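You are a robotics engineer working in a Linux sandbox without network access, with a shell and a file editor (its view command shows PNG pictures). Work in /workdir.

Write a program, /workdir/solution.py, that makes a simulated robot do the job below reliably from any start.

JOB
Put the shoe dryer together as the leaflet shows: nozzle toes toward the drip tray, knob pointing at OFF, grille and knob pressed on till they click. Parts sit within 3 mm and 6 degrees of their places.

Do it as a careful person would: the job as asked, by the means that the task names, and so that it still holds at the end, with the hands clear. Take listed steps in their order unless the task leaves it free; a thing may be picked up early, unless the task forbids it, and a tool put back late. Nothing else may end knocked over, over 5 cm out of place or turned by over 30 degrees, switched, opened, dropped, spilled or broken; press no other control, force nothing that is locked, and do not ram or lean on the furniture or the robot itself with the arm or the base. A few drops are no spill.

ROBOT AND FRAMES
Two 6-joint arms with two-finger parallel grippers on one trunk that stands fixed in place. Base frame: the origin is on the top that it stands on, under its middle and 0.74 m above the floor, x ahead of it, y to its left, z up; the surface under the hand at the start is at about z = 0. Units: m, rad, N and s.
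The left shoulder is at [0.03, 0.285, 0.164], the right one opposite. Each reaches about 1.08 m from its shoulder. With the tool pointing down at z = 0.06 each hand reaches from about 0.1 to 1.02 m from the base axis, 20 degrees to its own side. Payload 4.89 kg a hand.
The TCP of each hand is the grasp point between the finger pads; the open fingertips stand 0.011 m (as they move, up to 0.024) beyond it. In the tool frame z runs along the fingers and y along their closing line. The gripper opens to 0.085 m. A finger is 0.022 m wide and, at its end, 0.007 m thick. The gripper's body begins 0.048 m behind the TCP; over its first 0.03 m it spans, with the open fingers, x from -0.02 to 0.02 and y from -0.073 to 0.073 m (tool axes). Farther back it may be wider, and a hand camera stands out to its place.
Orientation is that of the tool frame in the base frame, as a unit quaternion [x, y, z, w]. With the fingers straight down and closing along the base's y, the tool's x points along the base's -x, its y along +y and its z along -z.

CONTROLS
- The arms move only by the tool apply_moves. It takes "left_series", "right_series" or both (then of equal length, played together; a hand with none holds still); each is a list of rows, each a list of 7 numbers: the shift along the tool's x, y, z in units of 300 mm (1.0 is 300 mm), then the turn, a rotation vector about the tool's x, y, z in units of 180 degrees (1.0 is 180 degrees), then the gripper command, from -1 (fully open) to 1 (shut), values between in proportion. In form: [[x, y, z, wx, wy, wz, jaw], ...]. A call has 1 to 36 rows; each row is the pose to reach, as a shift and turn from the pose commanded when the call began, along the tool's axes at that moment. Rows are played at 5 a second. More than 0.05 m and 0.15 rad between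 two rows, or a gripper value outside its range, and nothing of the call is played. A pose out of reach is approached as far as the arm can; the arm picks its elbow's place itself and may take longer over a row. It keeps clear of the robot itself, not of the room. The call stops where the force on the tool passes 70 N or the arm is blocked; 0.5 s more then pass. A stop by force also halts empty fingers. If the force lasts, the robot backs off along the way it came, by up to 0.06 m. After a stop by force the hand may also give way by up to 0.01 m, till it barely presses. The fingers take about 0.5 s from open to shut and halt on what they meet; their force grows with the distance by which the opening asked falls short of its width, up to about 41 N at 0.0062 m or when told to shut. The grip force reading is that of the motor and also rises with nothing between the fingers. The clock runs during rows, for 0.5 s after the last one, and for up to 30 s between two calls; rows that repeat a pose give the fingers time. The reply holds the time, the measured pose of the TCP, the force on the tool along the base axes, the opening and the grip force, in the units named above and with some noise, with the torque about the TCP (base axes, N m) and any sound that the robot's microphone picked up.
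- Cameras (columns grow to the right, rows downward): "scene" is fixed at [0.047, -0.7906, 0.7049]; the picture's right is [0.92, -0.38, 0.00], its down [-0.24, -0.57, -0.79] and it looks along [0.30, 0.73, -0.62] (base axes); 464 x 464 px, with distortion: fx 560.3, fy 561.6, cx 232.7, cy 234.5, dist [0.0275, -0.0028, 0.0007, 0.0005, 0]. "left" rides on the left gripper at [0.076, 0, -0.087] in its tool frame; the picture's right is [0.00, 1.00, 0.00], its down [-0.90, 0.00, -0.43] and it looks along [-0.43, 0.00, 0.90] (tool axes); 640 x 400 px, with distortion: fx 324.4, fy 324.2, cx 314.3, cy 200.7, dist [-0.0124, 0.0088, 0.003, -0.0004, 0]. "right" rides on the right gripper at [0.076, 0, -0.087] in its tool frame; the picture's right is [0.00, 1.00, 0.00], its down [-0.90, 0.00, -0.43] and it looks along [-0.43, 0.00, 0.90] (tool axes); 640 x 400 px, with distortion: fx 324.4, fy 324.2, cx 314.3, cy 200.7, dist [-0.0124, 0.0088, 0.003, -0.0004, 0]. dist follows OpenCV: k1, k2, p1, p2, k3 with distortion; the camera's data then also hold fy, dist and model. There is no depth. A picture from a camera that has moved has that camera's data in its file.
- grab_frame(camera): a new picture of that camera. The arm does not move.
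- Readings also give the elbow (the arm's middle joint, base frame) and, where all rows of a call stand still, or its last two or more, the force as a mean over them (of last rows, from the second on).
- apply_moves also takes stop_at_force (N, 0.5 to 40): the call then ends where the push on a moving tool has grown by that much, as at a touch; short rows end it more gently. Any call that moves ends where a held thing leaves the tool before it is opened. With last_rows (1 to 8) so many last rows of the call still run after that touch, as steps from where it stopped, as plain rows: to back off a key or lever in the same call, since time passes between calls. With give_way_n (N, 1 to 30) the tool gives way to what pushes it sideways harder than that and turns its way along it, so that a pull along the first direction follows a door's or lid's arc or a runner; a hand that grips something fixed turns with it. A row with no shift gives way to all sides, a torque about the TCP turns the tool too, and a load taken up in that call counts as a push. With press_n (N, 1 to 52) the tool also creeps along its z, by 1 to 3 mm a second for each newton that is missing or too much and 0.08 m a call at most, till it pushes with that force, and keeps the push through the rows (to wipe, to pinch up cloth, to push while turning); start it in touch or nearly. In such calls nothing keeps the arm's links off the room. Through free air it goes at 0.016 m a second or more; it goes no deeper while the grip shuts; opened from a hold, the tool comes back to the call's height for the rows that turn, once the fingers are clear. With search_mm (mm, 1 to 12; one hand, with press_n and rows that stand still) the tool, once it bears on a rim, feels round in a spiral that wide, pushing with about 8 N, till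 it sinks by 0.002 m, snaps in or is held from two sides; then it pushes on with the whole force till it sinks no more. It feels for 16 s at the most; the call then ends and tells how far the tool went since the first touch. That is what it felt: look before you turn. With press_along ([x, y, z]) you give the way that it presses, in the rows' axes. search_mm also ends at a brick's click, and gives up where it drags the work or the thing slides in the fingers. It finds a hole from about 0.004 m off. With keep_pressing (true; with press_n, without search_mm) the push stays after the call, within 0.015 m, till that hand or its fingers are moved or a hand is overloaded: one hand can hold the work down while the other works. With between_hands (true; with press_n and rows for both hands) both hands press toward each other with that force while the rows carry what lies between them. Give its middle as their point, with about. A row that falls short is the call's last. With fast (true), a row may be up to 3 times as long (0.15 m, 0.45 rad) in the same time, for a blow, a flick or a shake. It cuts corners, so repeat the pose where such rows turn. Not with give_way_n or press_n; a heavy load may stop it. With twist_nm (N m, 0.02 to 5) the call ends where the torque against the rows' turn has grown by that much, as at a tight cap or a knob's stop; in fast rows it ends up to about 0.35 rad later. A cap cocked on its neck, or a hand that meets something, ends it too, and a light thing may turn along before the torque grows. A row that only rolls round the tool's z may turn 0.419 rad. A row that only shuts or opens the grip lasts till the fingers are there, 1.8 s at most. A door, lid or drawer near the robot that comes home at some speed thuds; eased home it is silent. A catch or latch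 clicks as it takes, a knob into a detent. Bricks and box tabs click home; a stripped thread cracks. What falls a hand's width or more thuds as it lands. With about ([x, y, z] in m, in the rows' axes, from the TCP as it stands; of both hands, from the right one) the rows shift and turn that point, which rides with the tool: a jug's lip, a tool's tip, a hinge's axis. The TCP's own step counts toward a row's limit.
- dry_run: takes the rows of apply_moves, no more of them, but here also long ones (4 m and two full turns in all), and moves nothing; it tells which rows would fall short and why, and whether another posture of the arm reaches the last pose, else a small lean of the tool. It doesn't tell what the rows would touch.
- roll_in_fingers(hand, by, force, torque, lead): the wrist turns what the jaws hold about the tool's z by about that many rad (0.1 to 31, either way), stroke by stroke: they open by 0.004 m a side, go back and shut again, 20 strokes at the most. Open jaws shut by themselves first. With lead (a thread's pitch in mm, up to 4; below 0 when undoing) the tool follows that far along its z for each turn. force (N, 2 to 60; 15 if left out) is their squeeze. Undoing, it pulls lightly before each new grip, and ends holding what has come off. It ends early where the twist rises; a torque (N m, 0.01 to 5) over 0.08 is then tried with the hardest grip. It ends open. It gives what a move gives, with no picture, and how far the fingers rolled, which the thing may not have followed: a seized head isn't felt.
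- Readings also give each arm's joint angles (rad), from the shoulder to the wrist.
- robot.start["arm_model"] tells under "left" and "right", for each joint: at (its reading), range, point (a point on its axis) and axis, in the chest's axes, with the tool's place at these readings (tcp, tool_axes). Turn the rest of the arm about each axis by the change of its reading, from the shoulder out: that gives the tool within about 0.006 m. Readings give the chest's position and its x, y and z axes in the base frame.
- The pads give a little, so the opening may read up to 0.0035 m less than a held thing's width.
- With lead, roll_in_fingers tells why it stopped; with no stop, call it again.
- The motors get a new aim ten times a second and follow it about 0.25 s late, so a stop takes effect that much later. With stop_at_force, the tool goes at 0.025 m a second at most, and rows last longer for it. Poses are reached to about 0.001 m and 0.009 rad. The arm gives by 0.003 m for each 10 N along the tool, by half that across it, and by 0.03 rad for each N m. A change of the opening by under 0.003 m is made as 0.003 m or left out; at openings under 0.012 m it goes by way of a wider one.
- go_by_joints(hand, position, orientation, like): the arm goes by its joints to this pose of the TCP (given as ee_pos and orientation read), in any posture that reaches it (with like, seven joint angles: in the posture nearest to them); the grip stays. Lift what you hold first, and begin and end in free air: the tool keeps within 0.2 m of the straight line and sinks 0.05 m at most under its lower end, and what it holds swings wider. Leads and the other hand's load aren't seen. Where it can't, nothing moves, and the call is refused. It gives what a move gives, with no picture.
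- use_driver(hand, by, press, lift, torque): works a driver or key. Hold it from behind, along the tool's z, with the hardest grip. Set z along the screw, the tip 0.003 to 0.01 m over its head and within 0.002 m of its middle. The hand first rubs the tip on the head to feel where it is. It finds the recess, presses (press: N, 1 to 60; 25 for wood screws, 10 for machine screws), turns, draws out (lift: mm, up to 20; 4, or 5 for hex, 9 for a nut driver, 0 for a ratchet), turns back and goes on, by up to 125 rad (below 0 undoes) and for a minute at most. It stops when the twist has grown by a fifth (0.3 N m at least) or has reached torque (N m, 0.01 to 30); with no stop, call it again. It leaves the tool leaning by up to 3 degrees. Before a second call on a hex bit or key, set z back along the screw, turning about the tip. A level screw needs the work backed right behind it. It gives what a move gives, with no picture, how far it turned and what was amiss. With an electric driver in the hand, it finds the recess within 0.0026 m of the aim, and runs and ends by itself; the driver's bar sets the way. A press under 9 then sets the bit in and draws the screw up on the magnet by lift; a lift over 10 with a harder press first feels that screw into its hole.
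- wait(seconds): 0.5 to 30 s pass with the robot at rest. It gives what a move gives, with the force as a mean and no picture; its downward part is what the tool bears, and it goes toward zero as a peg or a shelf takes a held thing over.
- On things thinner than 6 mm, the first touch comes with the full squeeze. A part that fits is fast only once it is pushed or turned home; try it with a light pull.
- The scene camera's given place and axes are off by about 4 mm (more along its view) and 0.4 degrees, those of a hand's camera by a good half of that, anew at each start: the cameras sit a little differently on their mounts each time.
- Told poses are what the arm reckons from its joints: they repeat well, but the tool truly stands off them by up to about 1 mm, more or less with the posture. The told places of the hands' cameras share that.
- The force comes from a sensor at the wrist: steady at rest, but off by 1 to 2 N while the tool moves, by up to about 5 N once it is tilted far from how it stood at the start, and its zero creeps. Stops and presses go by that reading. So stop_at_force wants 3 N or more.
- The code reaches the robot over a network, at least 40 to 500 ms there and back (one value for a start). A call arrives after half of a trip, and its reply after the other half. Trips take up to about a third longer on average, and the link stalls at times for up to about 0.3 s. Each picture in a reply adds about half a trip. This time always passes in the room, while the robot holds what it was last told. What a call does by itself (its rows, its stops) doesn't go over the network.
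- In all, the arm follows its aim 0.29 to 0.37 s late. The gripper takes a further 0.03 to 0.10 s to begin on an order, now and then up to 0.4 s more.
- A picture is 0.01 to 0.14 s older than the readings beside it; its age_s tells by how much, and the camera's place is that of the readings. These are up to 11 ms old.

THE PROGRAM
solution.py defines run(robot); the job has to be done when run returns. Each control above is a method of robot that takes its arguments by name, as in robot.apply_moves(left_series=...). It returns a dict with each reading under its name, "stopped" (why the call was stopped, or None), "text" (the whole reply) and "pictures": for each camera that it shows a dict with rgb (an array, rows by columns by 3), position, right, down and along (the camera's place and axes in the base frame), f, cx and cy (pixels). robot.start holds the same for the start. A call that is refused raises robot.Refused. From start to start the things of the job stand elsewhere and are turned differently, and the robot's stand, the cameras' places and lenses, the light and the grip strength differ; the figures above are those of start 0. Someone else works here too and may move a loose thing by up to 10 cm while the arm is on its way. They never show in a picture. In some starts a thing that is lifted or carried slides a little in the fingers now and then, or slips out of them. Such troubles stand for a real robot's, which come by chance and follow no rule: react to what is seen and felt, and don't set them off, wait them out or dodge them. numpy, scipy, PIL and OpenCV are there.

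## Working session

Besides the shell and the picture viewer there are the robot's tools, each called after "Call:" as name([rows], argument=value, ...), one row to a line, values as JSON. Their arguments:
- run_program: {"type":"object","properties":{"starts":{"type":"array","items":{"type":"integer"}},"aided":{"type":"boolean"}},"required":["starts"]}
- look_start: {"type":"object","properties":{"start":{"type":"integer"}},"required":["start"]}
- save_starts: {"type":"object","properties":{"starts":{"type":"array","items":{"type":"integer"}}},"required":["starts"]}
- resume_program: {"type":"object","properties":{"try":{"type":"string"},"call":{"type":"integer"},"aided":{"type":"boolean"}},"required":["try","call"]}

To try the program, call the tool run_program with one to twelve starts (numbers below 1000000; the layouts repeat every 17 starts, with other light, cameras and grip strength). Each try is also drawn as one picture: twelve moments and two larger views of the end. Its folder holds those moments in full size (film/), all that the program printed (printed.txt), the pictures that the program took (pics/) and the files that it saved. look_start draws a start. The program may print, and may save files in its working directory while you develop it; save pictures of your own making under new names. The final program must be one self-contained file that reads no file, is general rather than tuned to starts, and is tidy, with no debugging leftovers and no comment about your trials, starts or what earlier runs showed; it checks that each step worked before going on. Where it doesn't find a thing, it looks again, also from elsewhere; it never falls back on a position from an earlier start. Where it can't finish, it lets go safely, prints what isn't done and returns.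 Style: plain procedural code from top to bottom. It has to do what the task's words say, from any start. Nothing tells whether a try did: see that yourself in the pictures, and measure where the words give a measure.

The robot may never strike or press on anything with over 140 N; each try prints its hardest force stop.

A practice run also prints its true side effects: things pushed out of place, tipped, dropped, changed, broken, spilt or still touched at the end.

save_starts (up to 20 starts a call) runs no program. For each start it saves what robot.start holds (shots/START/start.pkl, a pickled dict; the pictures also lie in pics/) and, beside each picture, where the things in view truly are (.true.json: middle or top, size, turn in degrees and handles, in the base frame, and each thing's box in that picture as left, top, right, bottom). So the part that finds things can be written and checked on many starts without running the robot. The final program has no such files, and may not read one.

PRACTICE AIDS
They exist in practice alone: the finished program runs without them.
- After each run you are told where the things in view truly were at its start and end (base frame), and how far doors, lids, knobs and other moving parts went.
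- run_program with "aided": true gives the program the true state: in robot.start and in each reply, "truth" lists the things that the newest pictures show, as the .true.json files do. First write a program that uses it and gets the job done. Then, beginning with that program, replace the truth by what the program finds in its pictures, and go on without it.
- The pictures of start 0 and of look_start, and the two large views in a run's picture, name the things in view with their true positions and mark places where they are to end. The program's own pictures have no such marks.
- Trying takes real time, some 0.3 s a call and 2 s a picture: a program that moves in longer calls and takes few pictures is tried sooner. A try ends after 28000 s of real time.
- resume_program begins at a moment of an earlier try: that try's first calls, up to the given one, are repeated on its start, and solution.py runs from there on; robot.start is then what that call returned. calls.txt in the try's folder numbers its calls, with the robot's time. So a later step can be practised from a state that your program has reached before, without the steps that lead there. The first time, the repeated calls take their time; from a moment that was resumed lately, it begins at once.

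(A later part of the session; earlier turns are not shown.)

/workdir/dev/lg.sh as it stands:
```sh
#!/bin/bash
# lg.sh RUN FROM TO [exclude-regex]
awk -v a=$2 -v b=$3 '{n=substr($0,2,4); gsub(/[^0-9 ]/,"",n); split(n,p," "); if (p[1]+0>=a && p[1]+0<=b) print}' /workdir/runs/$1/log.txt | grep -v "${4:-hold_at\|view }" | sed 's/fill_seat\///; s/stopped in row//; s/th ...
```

View /workdir/pics/a.png

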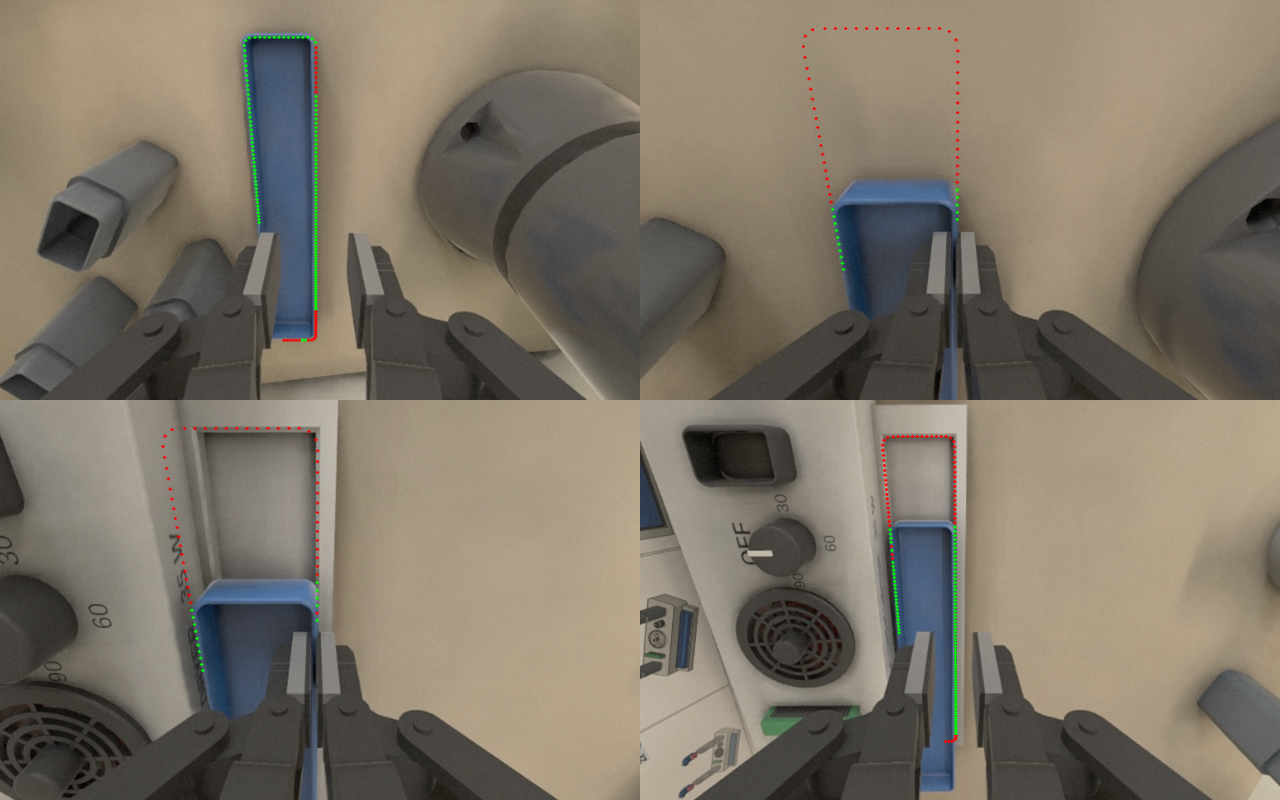

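```bash
cd /workdir; W=170 bash dev/lg.sh 024_start72 210 252 "view \|thing\|set_jaws\|look/go\| body \|take\b" | head -40; echo; W=170 bash dev/lg.sh 024_start73 155 200 "view \|thing\|set_jaws\|look/go\|take\b" | head -48
```

```text
[210 405.2] at seat grille 3 True sup 0.97 seen 1.00 worth 0.97 [0.2,0.1,53.8] yaw 90.1 tilt 0.3 TRUE [333.0,-47.0,54.0] yaw 153.0 tilt 0
[210 405.2] SEAT 4 tray
[212 409.6] l go_over/go/follow 12 [440.1,-37.8,650.7] F [-0.4,-0.3,0.8] T [0.0,0.02,0.06] w 0.0284 
[213 412.2] r go_over/go/follow 10 [147.1,208.9,157.9] F [0.5,-0.2,0.9] T [0.03,0.07,-0.01] w 0.0276 
[220 420.6] grip [0.01,0.03,0.0] [0.0,-0.0,0.0] sup 0.80 seen 0.31 [202.8,211.7,-0.0] yaw 24.8 tilt 0.0 TRUE [201.0,211.0,0.0] yaw 25.0 tilt 0
[223 426.9] r go_over/go/follow 12 [222.4,-97.0,158.5] F [0.0,0.5,-0.5] T [-0.09,0.01,0.0] w 0.0027 
[225 426.9] held [0.15,0.0,-0.81] [0.0,0.5,-0.0] [243.3,-47.2,121.5] yaw 89.9 tilt 0.7 TRUE [244.0,-49.0,111.0] yaw 90.0 tilt 3
[226 429.5] r insert/hold_at/glide 8 [222.2,-97.6,75.5] F [0.1,0.2,-0.3] T [-0.05,0.03,0.01] w 0.0027 
[227 429.5] held same [242.6,-47.2,39.1] yaw 90.4 tilt 0.2 TRUE [243.0,-49.0,30.0] yaw 90.0 tilt 2
[228 430.8] r insert/hold_at/glide 2 [222.3,-97.2,70.4] F [0.5,0.3,0.2] T [-0.07,0.08,0.0] w 0.0027 
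[229 431.9] r insert/hold_at/glide 2 [222.2,-98.0,63.6] F [2.2,0.2,-0.1] T [0.04,-0.06,-0.13] w 0.0032 
[230 433.4] r insert/feel_in/glide 8 {'saf': 3.5} [222.4,-97.8,59.4] F [1.6,0.3,0.6] T [-0.02,0.04,-0.01] w 0.0027 STOP 5 
[231 434.8] r insert/feel_in/press 4 {'press_n': 6} [222.3,-97.7,59.3] F [2.57,-1.26,4.81] T [-0.05,-0.04,0.01] w 0.0027 
[232 434.8] held [0.46,0.0,1.3] [0.0,1.5,-0.0] [242.9,-47.9,21.5] yaw 90.1 tilt 1.5 TRUE [243.0,-49.0,14.0] yaw 90.0 tilt 2
[233 436.3] r insert/feel_in 3 [222.4,-96.6,62.0] F [0.4,-0.1,0.0] T [0.0,0.06,-0.01] w 0.0027 
[234 437.6] r insert/feel_in/glide 7 {'saf': 3.5} [222.4,-96.4,58.8] F [0.0,0.6,1.3] T [0.07,-0.01,0.02] w 0.0027 STOP 4 
[235 439.2] r insert/feel_in/press 4 {'press_n': 6} [222.5,-96.2,58.5] F [-0.12,2.38,3.81] T [0.03,-0.02,0.0] w 0.0027 
[236 439.2] held same [243.0,-46.2,20.8] yaw 90.3 tilt 1.3 TRUE [244.0,-48.0,14.0] yaw 90.0 tilt 2
[237 440.7] r insert/feel_in 3 [223.1,-97.2,61.2] F [0.2,-0.3,-0.5] T [0.02,0.04,0.0] w 0.0027 
[238 441.9] r insert/feel_in/glide 6 {'saf': 3.5} [223.2,-96.8,59.4] F [0.2,0.5,1.0] T [0.05,0.02,0.01] w 0.0027 STOP 3 
[239 443.3] r insert/feel_in/press 4 {'press_n': 6} [223.7,-96.2,58.9] F [-0.08,0.98,4.08] T [0.13,0.07,0.0] w 0.0027 
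[240 443.3] held same [244.3,-46.3,21.2] yaw 90.1 tilt 1.3 TRUE [245.0,-48.0,14.0] yaw 90.0 tilt 2
[241 444.8] r insert/feel_in 3 [223.1,-96.9,61.4] F [0.4,0.5,-0.9] T [-0.09,0.05,-0.01] w 0.0027 
[242 445.9] r insert/feel_in/glide 6 {'saf': 3.5} [223.5,-97.3,59.7] F [0.1,-0.1,0.1] T [0.15,0.03,0.03] w 0.0027 STOP 3 
[243 447.4] r insert/feel_in/press 4 {'press_n': 6} [223.5,-97.1,59.6] F [-0.98,-0.77,5.0] T [0.32,0.07,-0.01] w 0.0027 
[244 447.4] held same [244.0,-47.3,21.7] yaw 90.1 tilt 1.5 TRUE [245.0,-49.0,14.0] yaw 90.0 tilt 2
[245 451.2] r insert/feel_in/press 4 {'press_n': 10,'search_mm': 4} [222.4,-95.9,52.4] F [-0.12,0.76,6.41] T [0.09,0.07,0.04] w 0.0027 STOP 4 it sank and bears again,or i
[245 451.2] time_s: 451.2 left_ee_pos: [0.4403,-0.0376,0.6507] left_orientation: [0.294,0.874,-0.123,0.368] left_ft_force: [-0.1,-0.3,0.5] left_mean force: [0.08,-0.35,0.
[246 451.2] held [-0.35,0.0,-1.74] [-0.0,-2.0,0.0] [243.4,-45.8,16.4] yaw 89.9 tilt 0.6 TRUE [244.0,-47.0,14.0] yaw 90.0 tilt 0
[247 453.1] r insert/feel_in/press 5 {'press_n': 8} [222.7,-95.6,52.4] F [-0.47,-0.78,6.23] T [0.06,0.08,-0.02] w 0.0027 
[249 457.2] r let_go 9 [222.0,-96.0,169.4] F [-0.2,0.2,-0.2] T [-0.03,-0.03,0.0] w 0.0149 
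[250 457.2] at seat tray 4 True sup 0.99 seen 0.35 worth 0.50 [0.1,-88.7,14.0] yaw 179.8 tilt 0.1 TRUE [244.0,-47.0,14.0] yaw 90.0 tilt 0
[250 457.2] SEAT 5 tube
[252 461.8] r go_over/go/follow 9 [440.0,97.9,193.7] F [-0.3,-0.4,0.1] T [0.07,-0.06,0.01] w 0.06 

[156 339.8] l go_over/go/follow 15 [574.3,122.5,651.7] F [1.8,1.7,-0.3] T [-0.15,0.13,-0.25] w 0.0305 
[157 345.6] r go_over/go/follow 24 [231.4,332.7,157.3] F [-0.2,-0.8,-0.2] T [0.15,-0.03,0.0] w 0.0269 
[164 356.6] grip [0.08,0.12,-0.0] [0.0,-0.0,0.06] sup 0.59 seen 0.31 [239.9,384.8,0.0] yaw 104.3 tilt 0.0 TRUE [240.0,384.0,0.0] yaw -76.0 tilt 0
[167 364.1] r go_over/go/follow 10 [219.7,3.7,156.3] F [-0.2,-0.2,-0.7] T [0.04,0.0,-0.02] w 0.0028 
[169 364.1] held same [240.6,53.0,118.5] yaw 89.9 tilt 0.0 TRUE [241.0,53.0,118.0] yaw -90.0 tilt 0
[169 364.1] body [0.76,-0.0,0.0] [0.0,0.0,0.01] sup 0.95 seen 0.31 [332.5,53.3,-0.0] yaw -90.0 tilt 0.0 TRUE [333.0,53.0,0.0] yaw -90.0 tilt 0
[170 367.8] r insert/hold_at/glide 8 [221.0,4.3,76.7] F [-0.1,-0.6,-0.4] T [0.09,0.0,-0.01] w 0.0028 
[171 367.8] held same [241.9,53.8,39.1] yaw 89.9 tilt 0.2 TRUE [242.0,53.0,39.0] yaw -90.0 tilt 0
[171 367.8] body [0.2,0.06,0.0] [-0.0,0.0,0.01] sup 1.00 seen 0.07 [332.7,53.4,-0.0] yaw -89.9 tilt 0.0 TRUE [333.0,53.0,0.0] yaw -90.0 tilt 0
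[172 369.9] r insert/hold_at/glide 2 [222.2,3.7,70.7] F [0.2,-0.4,-0.4] T [0.06,0.05,0.0] w 0.0028 
[173 371.3] r insert/hold_at/glide 2 [221.7,4.6,65.7] F [0.2,-0.6,-0.6] T [0.09,0.04,0.01] w 0.0028 
[174 374.1] r insert/feel_in/glide 8 {'saf': 3.5} [222.9,4.4,51.7] F [0.3,-0.3,0.7] T [0.06,0.01,-0.1] w 0.0031 STOP 8 
[175 375.9] r insert/feel_in/press 4 {'press_n': 6} [222.6,4.4,51.7] F [1.49,-0.64,4.3] T [0.04,0.0,-0.1] w 0.0031 
[176 375.9] held [0.36,0.0,-4.18] [-0.0,-0.5,-0.0] [243.2,53.6,18.2] yaw 90.3 tilt 0.6 TRUE [244.0,53.0,14.0] yaw -90.0 tilt 0
[177 378.3] r insert/feel_in 3 [222.7,4.2,53.4] F [0.5,-0.5,-0.1] T [0.04,-0.02,-0.12] w 0.0031 
[178 379.8] r insert/feel_in/glide 4 {'saf': 3.5} [222.9,4.7,51.8] F [0.3,0.2,0.9] T [-0.02,0.0,-0.09] w 0.0031 STOP 3 
[179 381.6] r insert/feel_in/press 4 {'press_n': 6} [222.9,4.7,51.8] F [-0.52,-0.86,4.8] T [0.16,0.01,-0.06] w 0.0031 
[180 381.6] held same [243.5,53.9,18.2] yaw 90.3 tilt 0.5 TRUE [244.0,54.0,14.0] yaw -90.0 tilt 0
[181 383.9] r insert/feel_in 3 [222.9,4.6,53.5] F [0.3,0.0,-0.7] T [-0.01,0.01,-0.07] w 0.0031 
[182 385.5] r insert/feel_in/glide 4 {'saf': 3.5} [223.3,4.6,51.8] F [-0.1,-0.8,0.4] T [0.09,0.02,-0.06] w 0.0028 STOP 4 
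[183 387.3] r insert/feel_in/press 4 {'press_n': 6} [223.2,4.6,51.8] F [-0.91,-1.42,4.6] T [0.0,0.04,-0.07] w 0.0028 
[184 387.3] held same [243.8,53.8,18.2] yaw 90.3 tilt 0.5 TRUE [244.0,53.0,14.0] yaw -90.0 tilt 0
[185 389.5] r insert/feel_in 3 [223.8,4.7,53.0] F [-1.5,-2.9,0.0] T [0.07,-0.05,-0.11] w 0.0031 
[186 391.0] r insert/feel_in/glide 4 {'saf': 3.5} [223.5,4.8,52.4] F [-1.1,-0.5,-0.9] T [0.09,0.03,-0.07] w 0.0031 STOP 3 
[187 392.8] r insert/feel_in/press 4 {'press_n': 6} [223.6,4.8,51.9] F [-4.57,-3.03,5.17] T [0.11,0.06,-0.11] w 0.0031 
[188 392.8] held same [244.1,54.0,18.3] yaw 90.2 tilt 0.6 TRUE [245.0,54.0,14.0] yaw -90.0 tilt 0
[189 410.7] r insert/feel_in/press 4 {'press_n': 10,'search_mm': 4} [222.8,-2.8,51.1] F [-0.95,0.46,7.06] T [0.2,-0.18,-0.67] w 0.0036 
[189 410.7] time_s: 410.7 left_ee_pos: [0.5743,0.1224,0.6517] left_orientation: [0.136,0.911,-0.059,0.385] left_ft_force: [1.7,0.9,-0.4] left_mean force: [1.82,1.28,-0.15
[190 410.7] held [-1.5,0.0,-4.5] [-0.0,-4.0,-0.0] [241.9,49.1,23.1] yaw 94.0 tilt 5.5 TRUE [244.0,47.0,14.0] yaw -88.0 tilt 4
[191 412.9] r insert/feel_in 3 [221.7,-5.1,52.0] F [5.4,3.5,-0.8] T [0.16,-0.15,-0.61] w 0.0036 
[192 414.3] r insert/feel_in/glide 6 {'saf': 3.5} [221.8,-5.1,51.9] F [2.2,1.3,-1.1] T [-0.04,-0.06,-0.48] w 0.0031 STOP 3 
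[193 416.1] r insert/feel_in/press 4 {'press_n': 6} [221.6,-5.4,51.2] F [6.53,0.87,3.6] T [0.18,-0.12,-0.61] w 0.0036 
[194 416.1] held [0.35,0.0,1.57] [0.0,1.5,0.0] [240.7,46.1,21.5] yaw 93.9 tilt 4.1 TRUE [242.0,45.0,14.0] yaw -88.0 tilt 4
[195 419.9] r insert/glide 10 {'saf': 10} [219.0,-6.4,77.0] F [-0.4,-0.4,-1.4] T [0.03,-0.04,-0.02] w 0.0028 
[196 419.9] held [0.55,-0.0,6.61] [0.0,3.0,0.0] [237.0,44.6,40.2] yaw 94.9 tilt 2.4 TRUE [237.0,44.0,38.0] yaw -85.0 tilt 3
[196 419.9] body [-1.6,2.21,0.0] [-0.0,0.0,2.39] sup 0.74 seen 0.09 [331.1,55.6,-0.0] yaw -87.6 tilt 0.0 TRUE [332.0,49.0,0.0] yaw -88.0 tilt 0
[197 422.3] r insert/hold_at/glide 3 [222.7,1.1,76.3] F [-0.3,-0.9,-1.2] T [0.12,-0.01,-0.02] w 0.0028 
[198 422.3] held same [241.3,51.5,38.8] yaw 92.4 tilt 0.2 TRUE [241.0,51.0,39.0] yaw -88.0 tilt 0
[198 422.3] body [0.1,0.0,-0.0] [0.0,0.0,0.0] sup 0.96 seen 0.06 [331.2,55.6,-0.0] yaw -87.6 tilt 0.0 TRUE [332.0,49.0,0.0] yaw -88.0 tilt 0
[199 424.5] r insert/hold_at/glide 2 [223.0,1.9,70.3] F [0.2,-0.3,-0.6] T [0.04,0.05,0.0] w 0.0028 
[200 425.9] r insert/hold_at/glide 2 [222.4,1.7,65.4] F [-0.1,-0.3,-0.1] T [0.03,0.0,0.0] w 0.0028 
```

```bash
cd /workdir; wc -l dev/p*.py; cat dev/build.sh; cat dev/p2_fit.py
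```

```text
   372 dev/p1_arm.py
   266 dev/p2_fit.py
    97 dev/p3_things.py
   336 dev/p4_find.py
   391 dev/p5_plan.py
   244 dev/p6_look.py
   554 dev/p7_job.py
  2260 total
#!/bin/bash
# build.sh [dev]
cd /workdir
cat dev/p[1-7]_*.py > solution.py
if [ "$1" != "" ]; then cat dev/x_dev.py >> solution.py; fi
for f in "${@:2}"; do cat $f >> solution.py; done
python3 -c "import ast;ast.parse(open('/workdir/solution.py').read())" && wc -l solution.py

# ---------------------------------------------------------------- shape models

TONES = {"dark": (-0.33, -0.33, -0.33), "light": (0.33, 0.33, 0.33), "pale": (-0.6, 0.0, 1.0),
         "slate": (-1.4, 0.0, 0.9), "blue": (-0.7, 0.0, 0.7), "red": (0.7, -0.7, 0.0), "green": (-1.1, 0.8, -0.05), "any": (0.0, 0.0, 0.0)}


def ring(half_x, half_y, z, rounding=0.0, x=0.0, y=0.0, facets=4):
    """A rounded rectangle, counterclockwise seen from above."""
    points = []
    for corner, (sx, sy) in enumerate(((1, 1), (-1, 1), (-1, -1), (1, -1))):
        for angle in np.linspace(0, np.pi / 2, facets + 1 if rounding else 1) + corner * np.pi / 2:
            points.append((x + sx * (half_x - rounding) + rounding * np.cos(angle),
                           y + sy * (half_y - rounding) + rounding * np.sin(angle), z))
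    return np.array(points)


def circle(radius, z, x=0.0, y=0.0, facets=36):
    angles = np.arange(facets) * 2 * np.pi / facets
    return np.c_[x + radius * np.cos(angles), y + radius * np.sin(angles), np.full(facets, z)]


def prism(lower, top, tone, creases=False):
    return lower, np.c_[lower[:, :2], np.full(len(lower), top)], tone, creases


def build_model(solids, marks=()):
    """Solids are convex (lower ring, upper ring, tone, whether the upper rim shows as a crease).

    Marks are (ring, tone), counterclockwise as they are seen. The model lists all edges, each with
    the normals of the two faces that meet in it, and the planes that bound each solid.
    """
    edges, hulls = [], []
    for index, (lower, upper, tone, creases) in enumerate(solids):
        lower_next, upper_next = np.roll(lower, -1, 0), np.roll(upper, -1, 0)
        sides = unit(np.cross(upper_next - lower, upper - lower_next))
        caps = unit(np.array([-np.cross(lower, lower_next).sum(0), np.cross(upper, upper_next).sum(0)]))
        normals = np.r_[sides, caps]
        hulls.append(np.c_[normals, (np.r_[lower, upper] @ normals.T).max(0)])
        for k in range(len(lower)):
            edges += [(lower[k], lower_next[k], sides[k], caps[0], TONES[tone], (index, 0, 0)),
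                      (upper[k], upper_next[k], sides[k], caps[1], TONES[tone], (index, creases, 0)),
                      (lower[k], upper[k], sides[k], sides[k - 1], TONES[tone], (index, 0, 0))]
    for points, tone in marks:
        face = unit(np.cross(points, np.roll(points, -1, 0)).sum(0))
        for a, b in zip(points, np.roll(points, -1, 0)):
            edges.append((a, b, unit(np.cross(b - a, face)), face, TONES[tone], (-1, 0, 1)))
    model = dict(zip(("from", "to", "side", "cap", "tone", "role"), np.array(edges, float).transpose(1, 0, 2)))
    width = max(len(hull) for hull in hulls)
    model["hulls"] = np.array([np.r_[hull, np.repeat(hull[:1], width - len(hull), 0)] for hull in hulls])
    model["solid tones"] = np.array([TONES[solid[2]] for solid in solids])
    model["rings"] = [np.r_[solid[0], solid[1]] for solid in solids]
    model["dark patches"] = ([corners for corners, solid in zip(model["rings"], solids) if solid[2] == "dark"]
                             + [points for points, tone in marks if tone == "dark"])
    model["corners"] = np.concatenate(model["rings"])
    model["middle"] = (model["corners"].min(0) + model["corners"].max(0)) / 2
    model["half"] = np.ptp(model["corners"], axis=0) / 2
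    return model


def pierce(model, eye, points):
    """Where the rays from the eye (at 0) to the points (at 1) enter each solid; inf where they miss it."""
    hulls = model["hulls"]
    slope = np.tensordot(points - eye, hulls[..., :3], (1, 2))
    slope[np.abs(slope) < 1e-12] = 1e-12
    reach = (hulls[..., 3] - hulls[..., :3] @ eye) / slope
    enter = np.where(slope < 0, reach, 0).max(-1)
    return np.where(enter < np.where(slope > 0, reach, np.inf).min(-1), enter, np.inf)


def outline(model, eye, spacing):
    """Points on the model's edges that show from the eye: place, direction, outward way, tone and edge number."""
    ray = eye - (model["from"] + model["to"]) / 2
    side, cap = (model["side"] * ray).sum(1) > 0, (model["cap"] * ray).sum(1) > 0
    owner, crease, mark = model["role"].T
    chosen = np.flatnonzero(np.where(mark > 0, cap, (side != cap) | (side & cap & (crease > 0))))
    ends = np.cumsum(np.linalg.norm(model["to"][chosen] - model["from"][chosen], axis=1))
    stations = np.arange(spacing / 2, ends[-1], spacing)
    slot = np.searchsorted(ends, stations)
    edge = chosen[slot]
    direction = unit(model["to"][edge] - model["from"][edge])
    points = model["to"][edge] - direction * (ends[slot] - stations)[:, None]
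    across = unit(np.cross(direction, points - eye))
    outward = model["side"][edge] + model["cap"][edge] * (side != cap)[edge, None] * (mark[edge, None] == 0)
    outward = across * np.sign((across * outward).sum(1))[:, None]
    enter = pierce(model, eye, points + 0.0005 * outward)
    rim = ((side != cap) & (mark == 0))[edge]
    alike = (model["tone"][edge, None] == model["solid tones"]).all(-1) & rim[:, None]
    foreign = owner[edge, None] != np.arange(len(model["hulls"]))
    keep = ~(foreign & ((enter < 0.99) | (alike & np.isfinite(enter)))).any(1)
    tones = model["tone"][edge] * (rim | (mark[edge] > 0))[:, None]
    return points[keep], direction[keep], outward[keep], tones[keep], edge[keep]


# ---------------------------------------------------------------- pictures

def camera_pose(view):
    return view["tool"] @ state["mount"][view["hand"]]


def project(view, points, camera=None):
    """Pixels and depths of points."""
    camera = camera_pose(view) if camera is None else camera
    local = (points - camera[:3, 3]) @ camera[:3, :3]
    depth = local[..., 2]
    x, y = np.moveaxis(np.clip(local[..., :2] / np.maximum(depth, 1e-3)[..., None], -3, 3), -1, 0)
    k1, k2, p1, p2, k3 = view["dist"]
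    r2 = np.minimum(x * x + y * y, 2.0)
    gain = 1 + r2 * (k1 + r2 * (k2 + r2 * k3))
    u = x * gain + 2 * p1 * x * y + p2 * (r2 + 2 * x * x)
    v = y * gain + p1 * (r2 + 2 * y * y) + 2 * p2 * x * y
    return np.stack([u * view["f"] + view["cx"], v * view["fy"] + view["cy"]], -1), depth


def sample(image, pixels):
    """The image's values at a two-dimensional array of pixel places."""
    return cv2.remap(image, pixels.astype(np.float32), None, cv2.INTER_LINEAR, borderMode=cv2.BORDER_REPLICATE)


def in_sight(view, points, others=()):
    """Which points lie in the picture with neither the robot nor one of the other things in front of them."""
    pixels, depth = project(view, points)
    rows, columns = view["cover"].shape
    u, v = np.moveaxis(np.round(pixels).astype(int), -1, 0)
    clear = (u > 3) & (v > 3) & (u < columns - 4) & (v < rows - 4) & (depth > 0.02)
    clear &= depth < view["cover"][np.clip(v, 0, rows - 1), np.clip(u, 0, columns - 1)]
    clear[clear] = ~hidden(camera_pose(view)[:3, 3], points[clear], [*others, *view["load"]])
    return clear


def hidden(eye, points, others):
    """Which points have one of the things between them and the eye."""
    covered = np.zeros(len(points), bool)
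    rays = unit(points - eye)
    for thing in others:
        model, back = MODELS[thing["kind"]], inverse(thing["pose"])
        towards = carry(thing["pose"], model["middle"]) - eye
        near = np.flatnonzero(towards @ towards - (rays @ towards) ** 2 < model["half"] @ model["half"])
        if len(near):
            covered[near] |= (pierce(model, carry(back, eye), carry(back, points[near])) < 0.99).any(1)
    return covered


def finger_shapes(opening):
    """Corner points of convex pieces that cover the fingers, in the tool frame."""
    half, tip = opening / 2, tip_reach(opening)
    pieces = []
    for side in (1, -1):
        for wide, inner, outer, back, front in ((0.0115, 0.0, 0.008, 0.04, 0.0), (0.01, 0.006, 0.016, 0.05, 0.006),
                                                (0.015, 0.004, 0.036, 0.06, 0.036), (0.021, -0.004, 0.045, 0.075, 0.043)):
            pieces.append(np.array([(x, side * (half + y), tip - z)
                                    for x in (-wide, wide) for y in (inner, outer) for z in (back, front)]))
    return pieces


def make_view(hand, picture):
    """A picture with its camera's data, the tool's pose and the depth at which the robot covers each pixel."""
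    told = shift(*picture["position"])
    told[:3, :3] = Rotation.from_matrix(np.array([picture[k] for k in ("right", "down", "along")]).T).as_matrix()
    if hand not in state["told mount"]:
        state["told mount"][hand] = state["mount"][hand] = inverse(tool_now(hand)) @ told
    view = {key: picture[key] for key in ("f", "fy", "cx", "cy", "dist")}
    view.update(hand=hand, tool=tool_now(hand), opening=opening_now(hand), load=[])
    view["tool"][:3, :3] = told[:3, :3] @ state["told mount"][hand][:3, :3].T
    view["image"] = cv2.GaussianBlur(np.asarray(picture["rgb"], np.float32), (0, 0), 0.6)
    cover = np.full(view["image"].shape[:2], np.inf, np.float32)
    mast = [(-0.27 * z, 0, 0.1 + z, 0.026) for z in np.arange(0, 0.8, 0.025)]
    mast += [(x, 0, 0.103, 0.03) for x in np.arange(-0.1, 0.07, 0.02)] + [(0, 0, z, 0.053) for z in (0.015, 0.06)]
    feet = [(0.06, y, z, 0.066 if z else 0.076) for y in (0.42, -0.42) for z in np.arange(7) * 0.03]
    balls = np.r_[mast, feet, whole_arm(hand)[:WRIST_BALLS.start], whole_arm(OTHER[hand])]
    shell = unit(np.array([(x, y, z) for x in (-1, 0, 1) for y in (-1, 0, 1) for z in (-1, 0, 1) if x or y or z]))
    pixels, depths = project(view, balls[:, None, :3] + 1.05 * balls[:, 3:, None] * shell)
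    for k in np.argsort(-depths.mean(1)):
        if depths[k].min() > 0.02:
            cv2.fillConvexPoly(cover, cv2.convexHull(pixels[k].astype(np.int32)), float(depths[k].min()))
    for piece in finger_shapes(view["opening"]):
        pixels, depths = project(view, carry(view["tool"], piece))
        shape = cv2.fillConvexPoly(np.zeros(cover.shape, np.uint8), cv2.convexHull(np.round(pixels).astype(np.int32)), 1)
        shape = cv2.dilate(shape, np.ones((7, 7) if hand in state["calibrated"] else (25, 25), np.uint8)) > 0
        cover[shape] = np.minimum(cover[shape], depths.min())
    view["cover"] = cover
    return view


def take_view(hand):
    view = make_view(hand, state["robot"].grab_frame(camera=hand)["pictures"][hand])
    held = state["held"].get(hand)
    if held:
        view["load"] = [{"kind": held["kind"], "pose": view["tool"] @ held["in hand"]}]
    return view


# ---------------------------------------------------------------- fitting models to edges

def edge_profiles(view, model, pose, others, span):
    """For each visible edge point, how well an edge of the right tone shows at each offset across it."""
    camera = camera_pose(view)
    eye = carry(inverse(pose), camera[:3, 3])
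    distance = np.linalg.norm(eye - model["middle"])
    spacing = max(2.5 * distance / view["f"], np.linalg.norm(model["half"]) / 45)
    local, direction, outward, tones, edge = outline(model, eye, spacing)
    points = carry(pose, local)
    keep = np.ones(len(points), bool) if others is None else in_sight(view, points, others)
    found = {"all": len(points), "points": points[keep], "local": local[keep], "edge": edge[keep]}
    if keep.sum() < 6:
        return None
    points, tones = points[keep], tones[keep]
    pixels, depth = project(view, points)
    tangent = unit(project(view, points + 1e-4 * direction[keep] @ pose[:3, :3].T)[0] - pixels)
    normal = tangent[:, ::-1] * [1, -1]
    away = project(view, points + 1e-4 * outward[keep] @ pose[:3, :3].T)[0] - pixels
    normal *= np.where((normal * away).sum(1) < 0, -1, 1)[:, None]
    offsets = np.arange(-span - 2, span + 2.1, 0.5)
    line = pixels[:, None] + offsets[:, None] * normal[:, None]
    colours = sum(sample(view["image"], line + k * tangent[:, None]) for k in (-1.2, 0, 1.2)) / 3
    steep = np.linalg.norm(colours[:, 5:-3] - colours[:, 3:-5], axis=-1)
    logs = np.log(colours + 8)
    tone = np.einsum("nsc,nc->ns", logs[:, :-8] - logs[:, 8:], tones)
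    any_tone = np.where(tones.any(1), model.get("any tone", 0.0), 0.5)
    tone = np.maximum(tone, any_tone[:, None] * np.linalg.norm(logs[:, :-8] - logs[:, 8:], axis=-1))
    before, here, after = steep[:, :-2], steep[:, 1:-1], steep[:, 2:]
    peak = (here > before) & (here >= after)
    found["offsets"] = offsets[5:-5] + 0.25 * (before - after) / np.minimum(before - 2 * here + after, -1e-6) * peak
    found["sharp"] = peak * np.clip(here / 4 - 0.4, 0, 1)
    toned = np.clip(tone[:, 1:-1] / 0.12 - 0.25, 0, 1)
    found["merit"] = found["sharp"] * toned * np.sqrt(here / (here.max(1, keepdims=True) + 1e-6))
    scaled = (pixels - [view["cx"], view["cy"]]) / view["f"]
    pull = np.c_[normal, -(normal * scaled).sum(1)] @ camera[:3, :3].T * (view["f"] / depth)[:, None]
    found.update(pixels=pixels, normal=normal, slope=np.c_[pull, np.cross(points - pose[:3, 3], pull)])
    return found


def fit_model(views, model, pose, spread, others=(), spans=(7, 4, 3), anchor=None):
    """Moves the model onto the edges in the views.

    spread is how far (shifts and turns, base axes) the pose may be from the anchor, by default the
    given pose. The result has the pose, the share of the visible edge points that lie on an edge
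    (support), the share of the points that are visible (seen), and the pose's information matrix.
    """
    anchor = pose if anchor is None else anchor
    prior = np.diag(1 / np.square(spread)) if np.ndim(spread) == 1 else np.linalg.inv(spread)
    result = {"pose": pose, "support": 0.0, "seen": 0.0, "information": np.zeros((6, 6)), "each": [None] * len(views)}
    for span in spans:
        profiles = [edge_profiles(view, model, pose, others, span) for view in views]
        used = [found for found in profiles if found]
        if not used:
            return result
        offsets, merit, slope = (np.concatenate([found[key] for found in used]) for key in ("offsets", "merit", "slope"))
        rows, step, lag = np.arange(len(slope)), np.zeros(6), difference(pose, anchor)
        for width in np.geomspace(0.6 * span, max(0.6, 0.15 * span), 7):
            miss = offsets - (slope @ step)[:, None]
            best = np.argmax(merit / (1 + (miss / width) ** 2), 1)
            miss = miss[rows, best]
            weight = merit[rows, best] / (1 + (miss / width) ** 2) ** 2
            information = slope.T @ (slope * weight[:, None]) / max(width, 0.8) ** 2
            pull = slope.T @ (weight * miss) / max(width, 0.8) ** 2
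            step += np.linalg.solve(information + prior, pull - prior @ (lag + step))
        pose = nudged(pose, step)
    good = (np.abs(miss) < 1.3) & (merit[rows, best] > 0.25)
    cuts = np.cumsum([len(found["slope"]) for found in used])[:-1]
    for found, hits, place, share in zip(used, *(np.split(x, cuts) for x in (good, offsets[rows, best], weight))):
        found.update(good=hits, place=place, weight=share)
    result.update(pose=pose, support=good.mean(), information=information, each=profiles,
                  seen=max(len(found["slope"]) / found["all"] for found in used))
    return result
```

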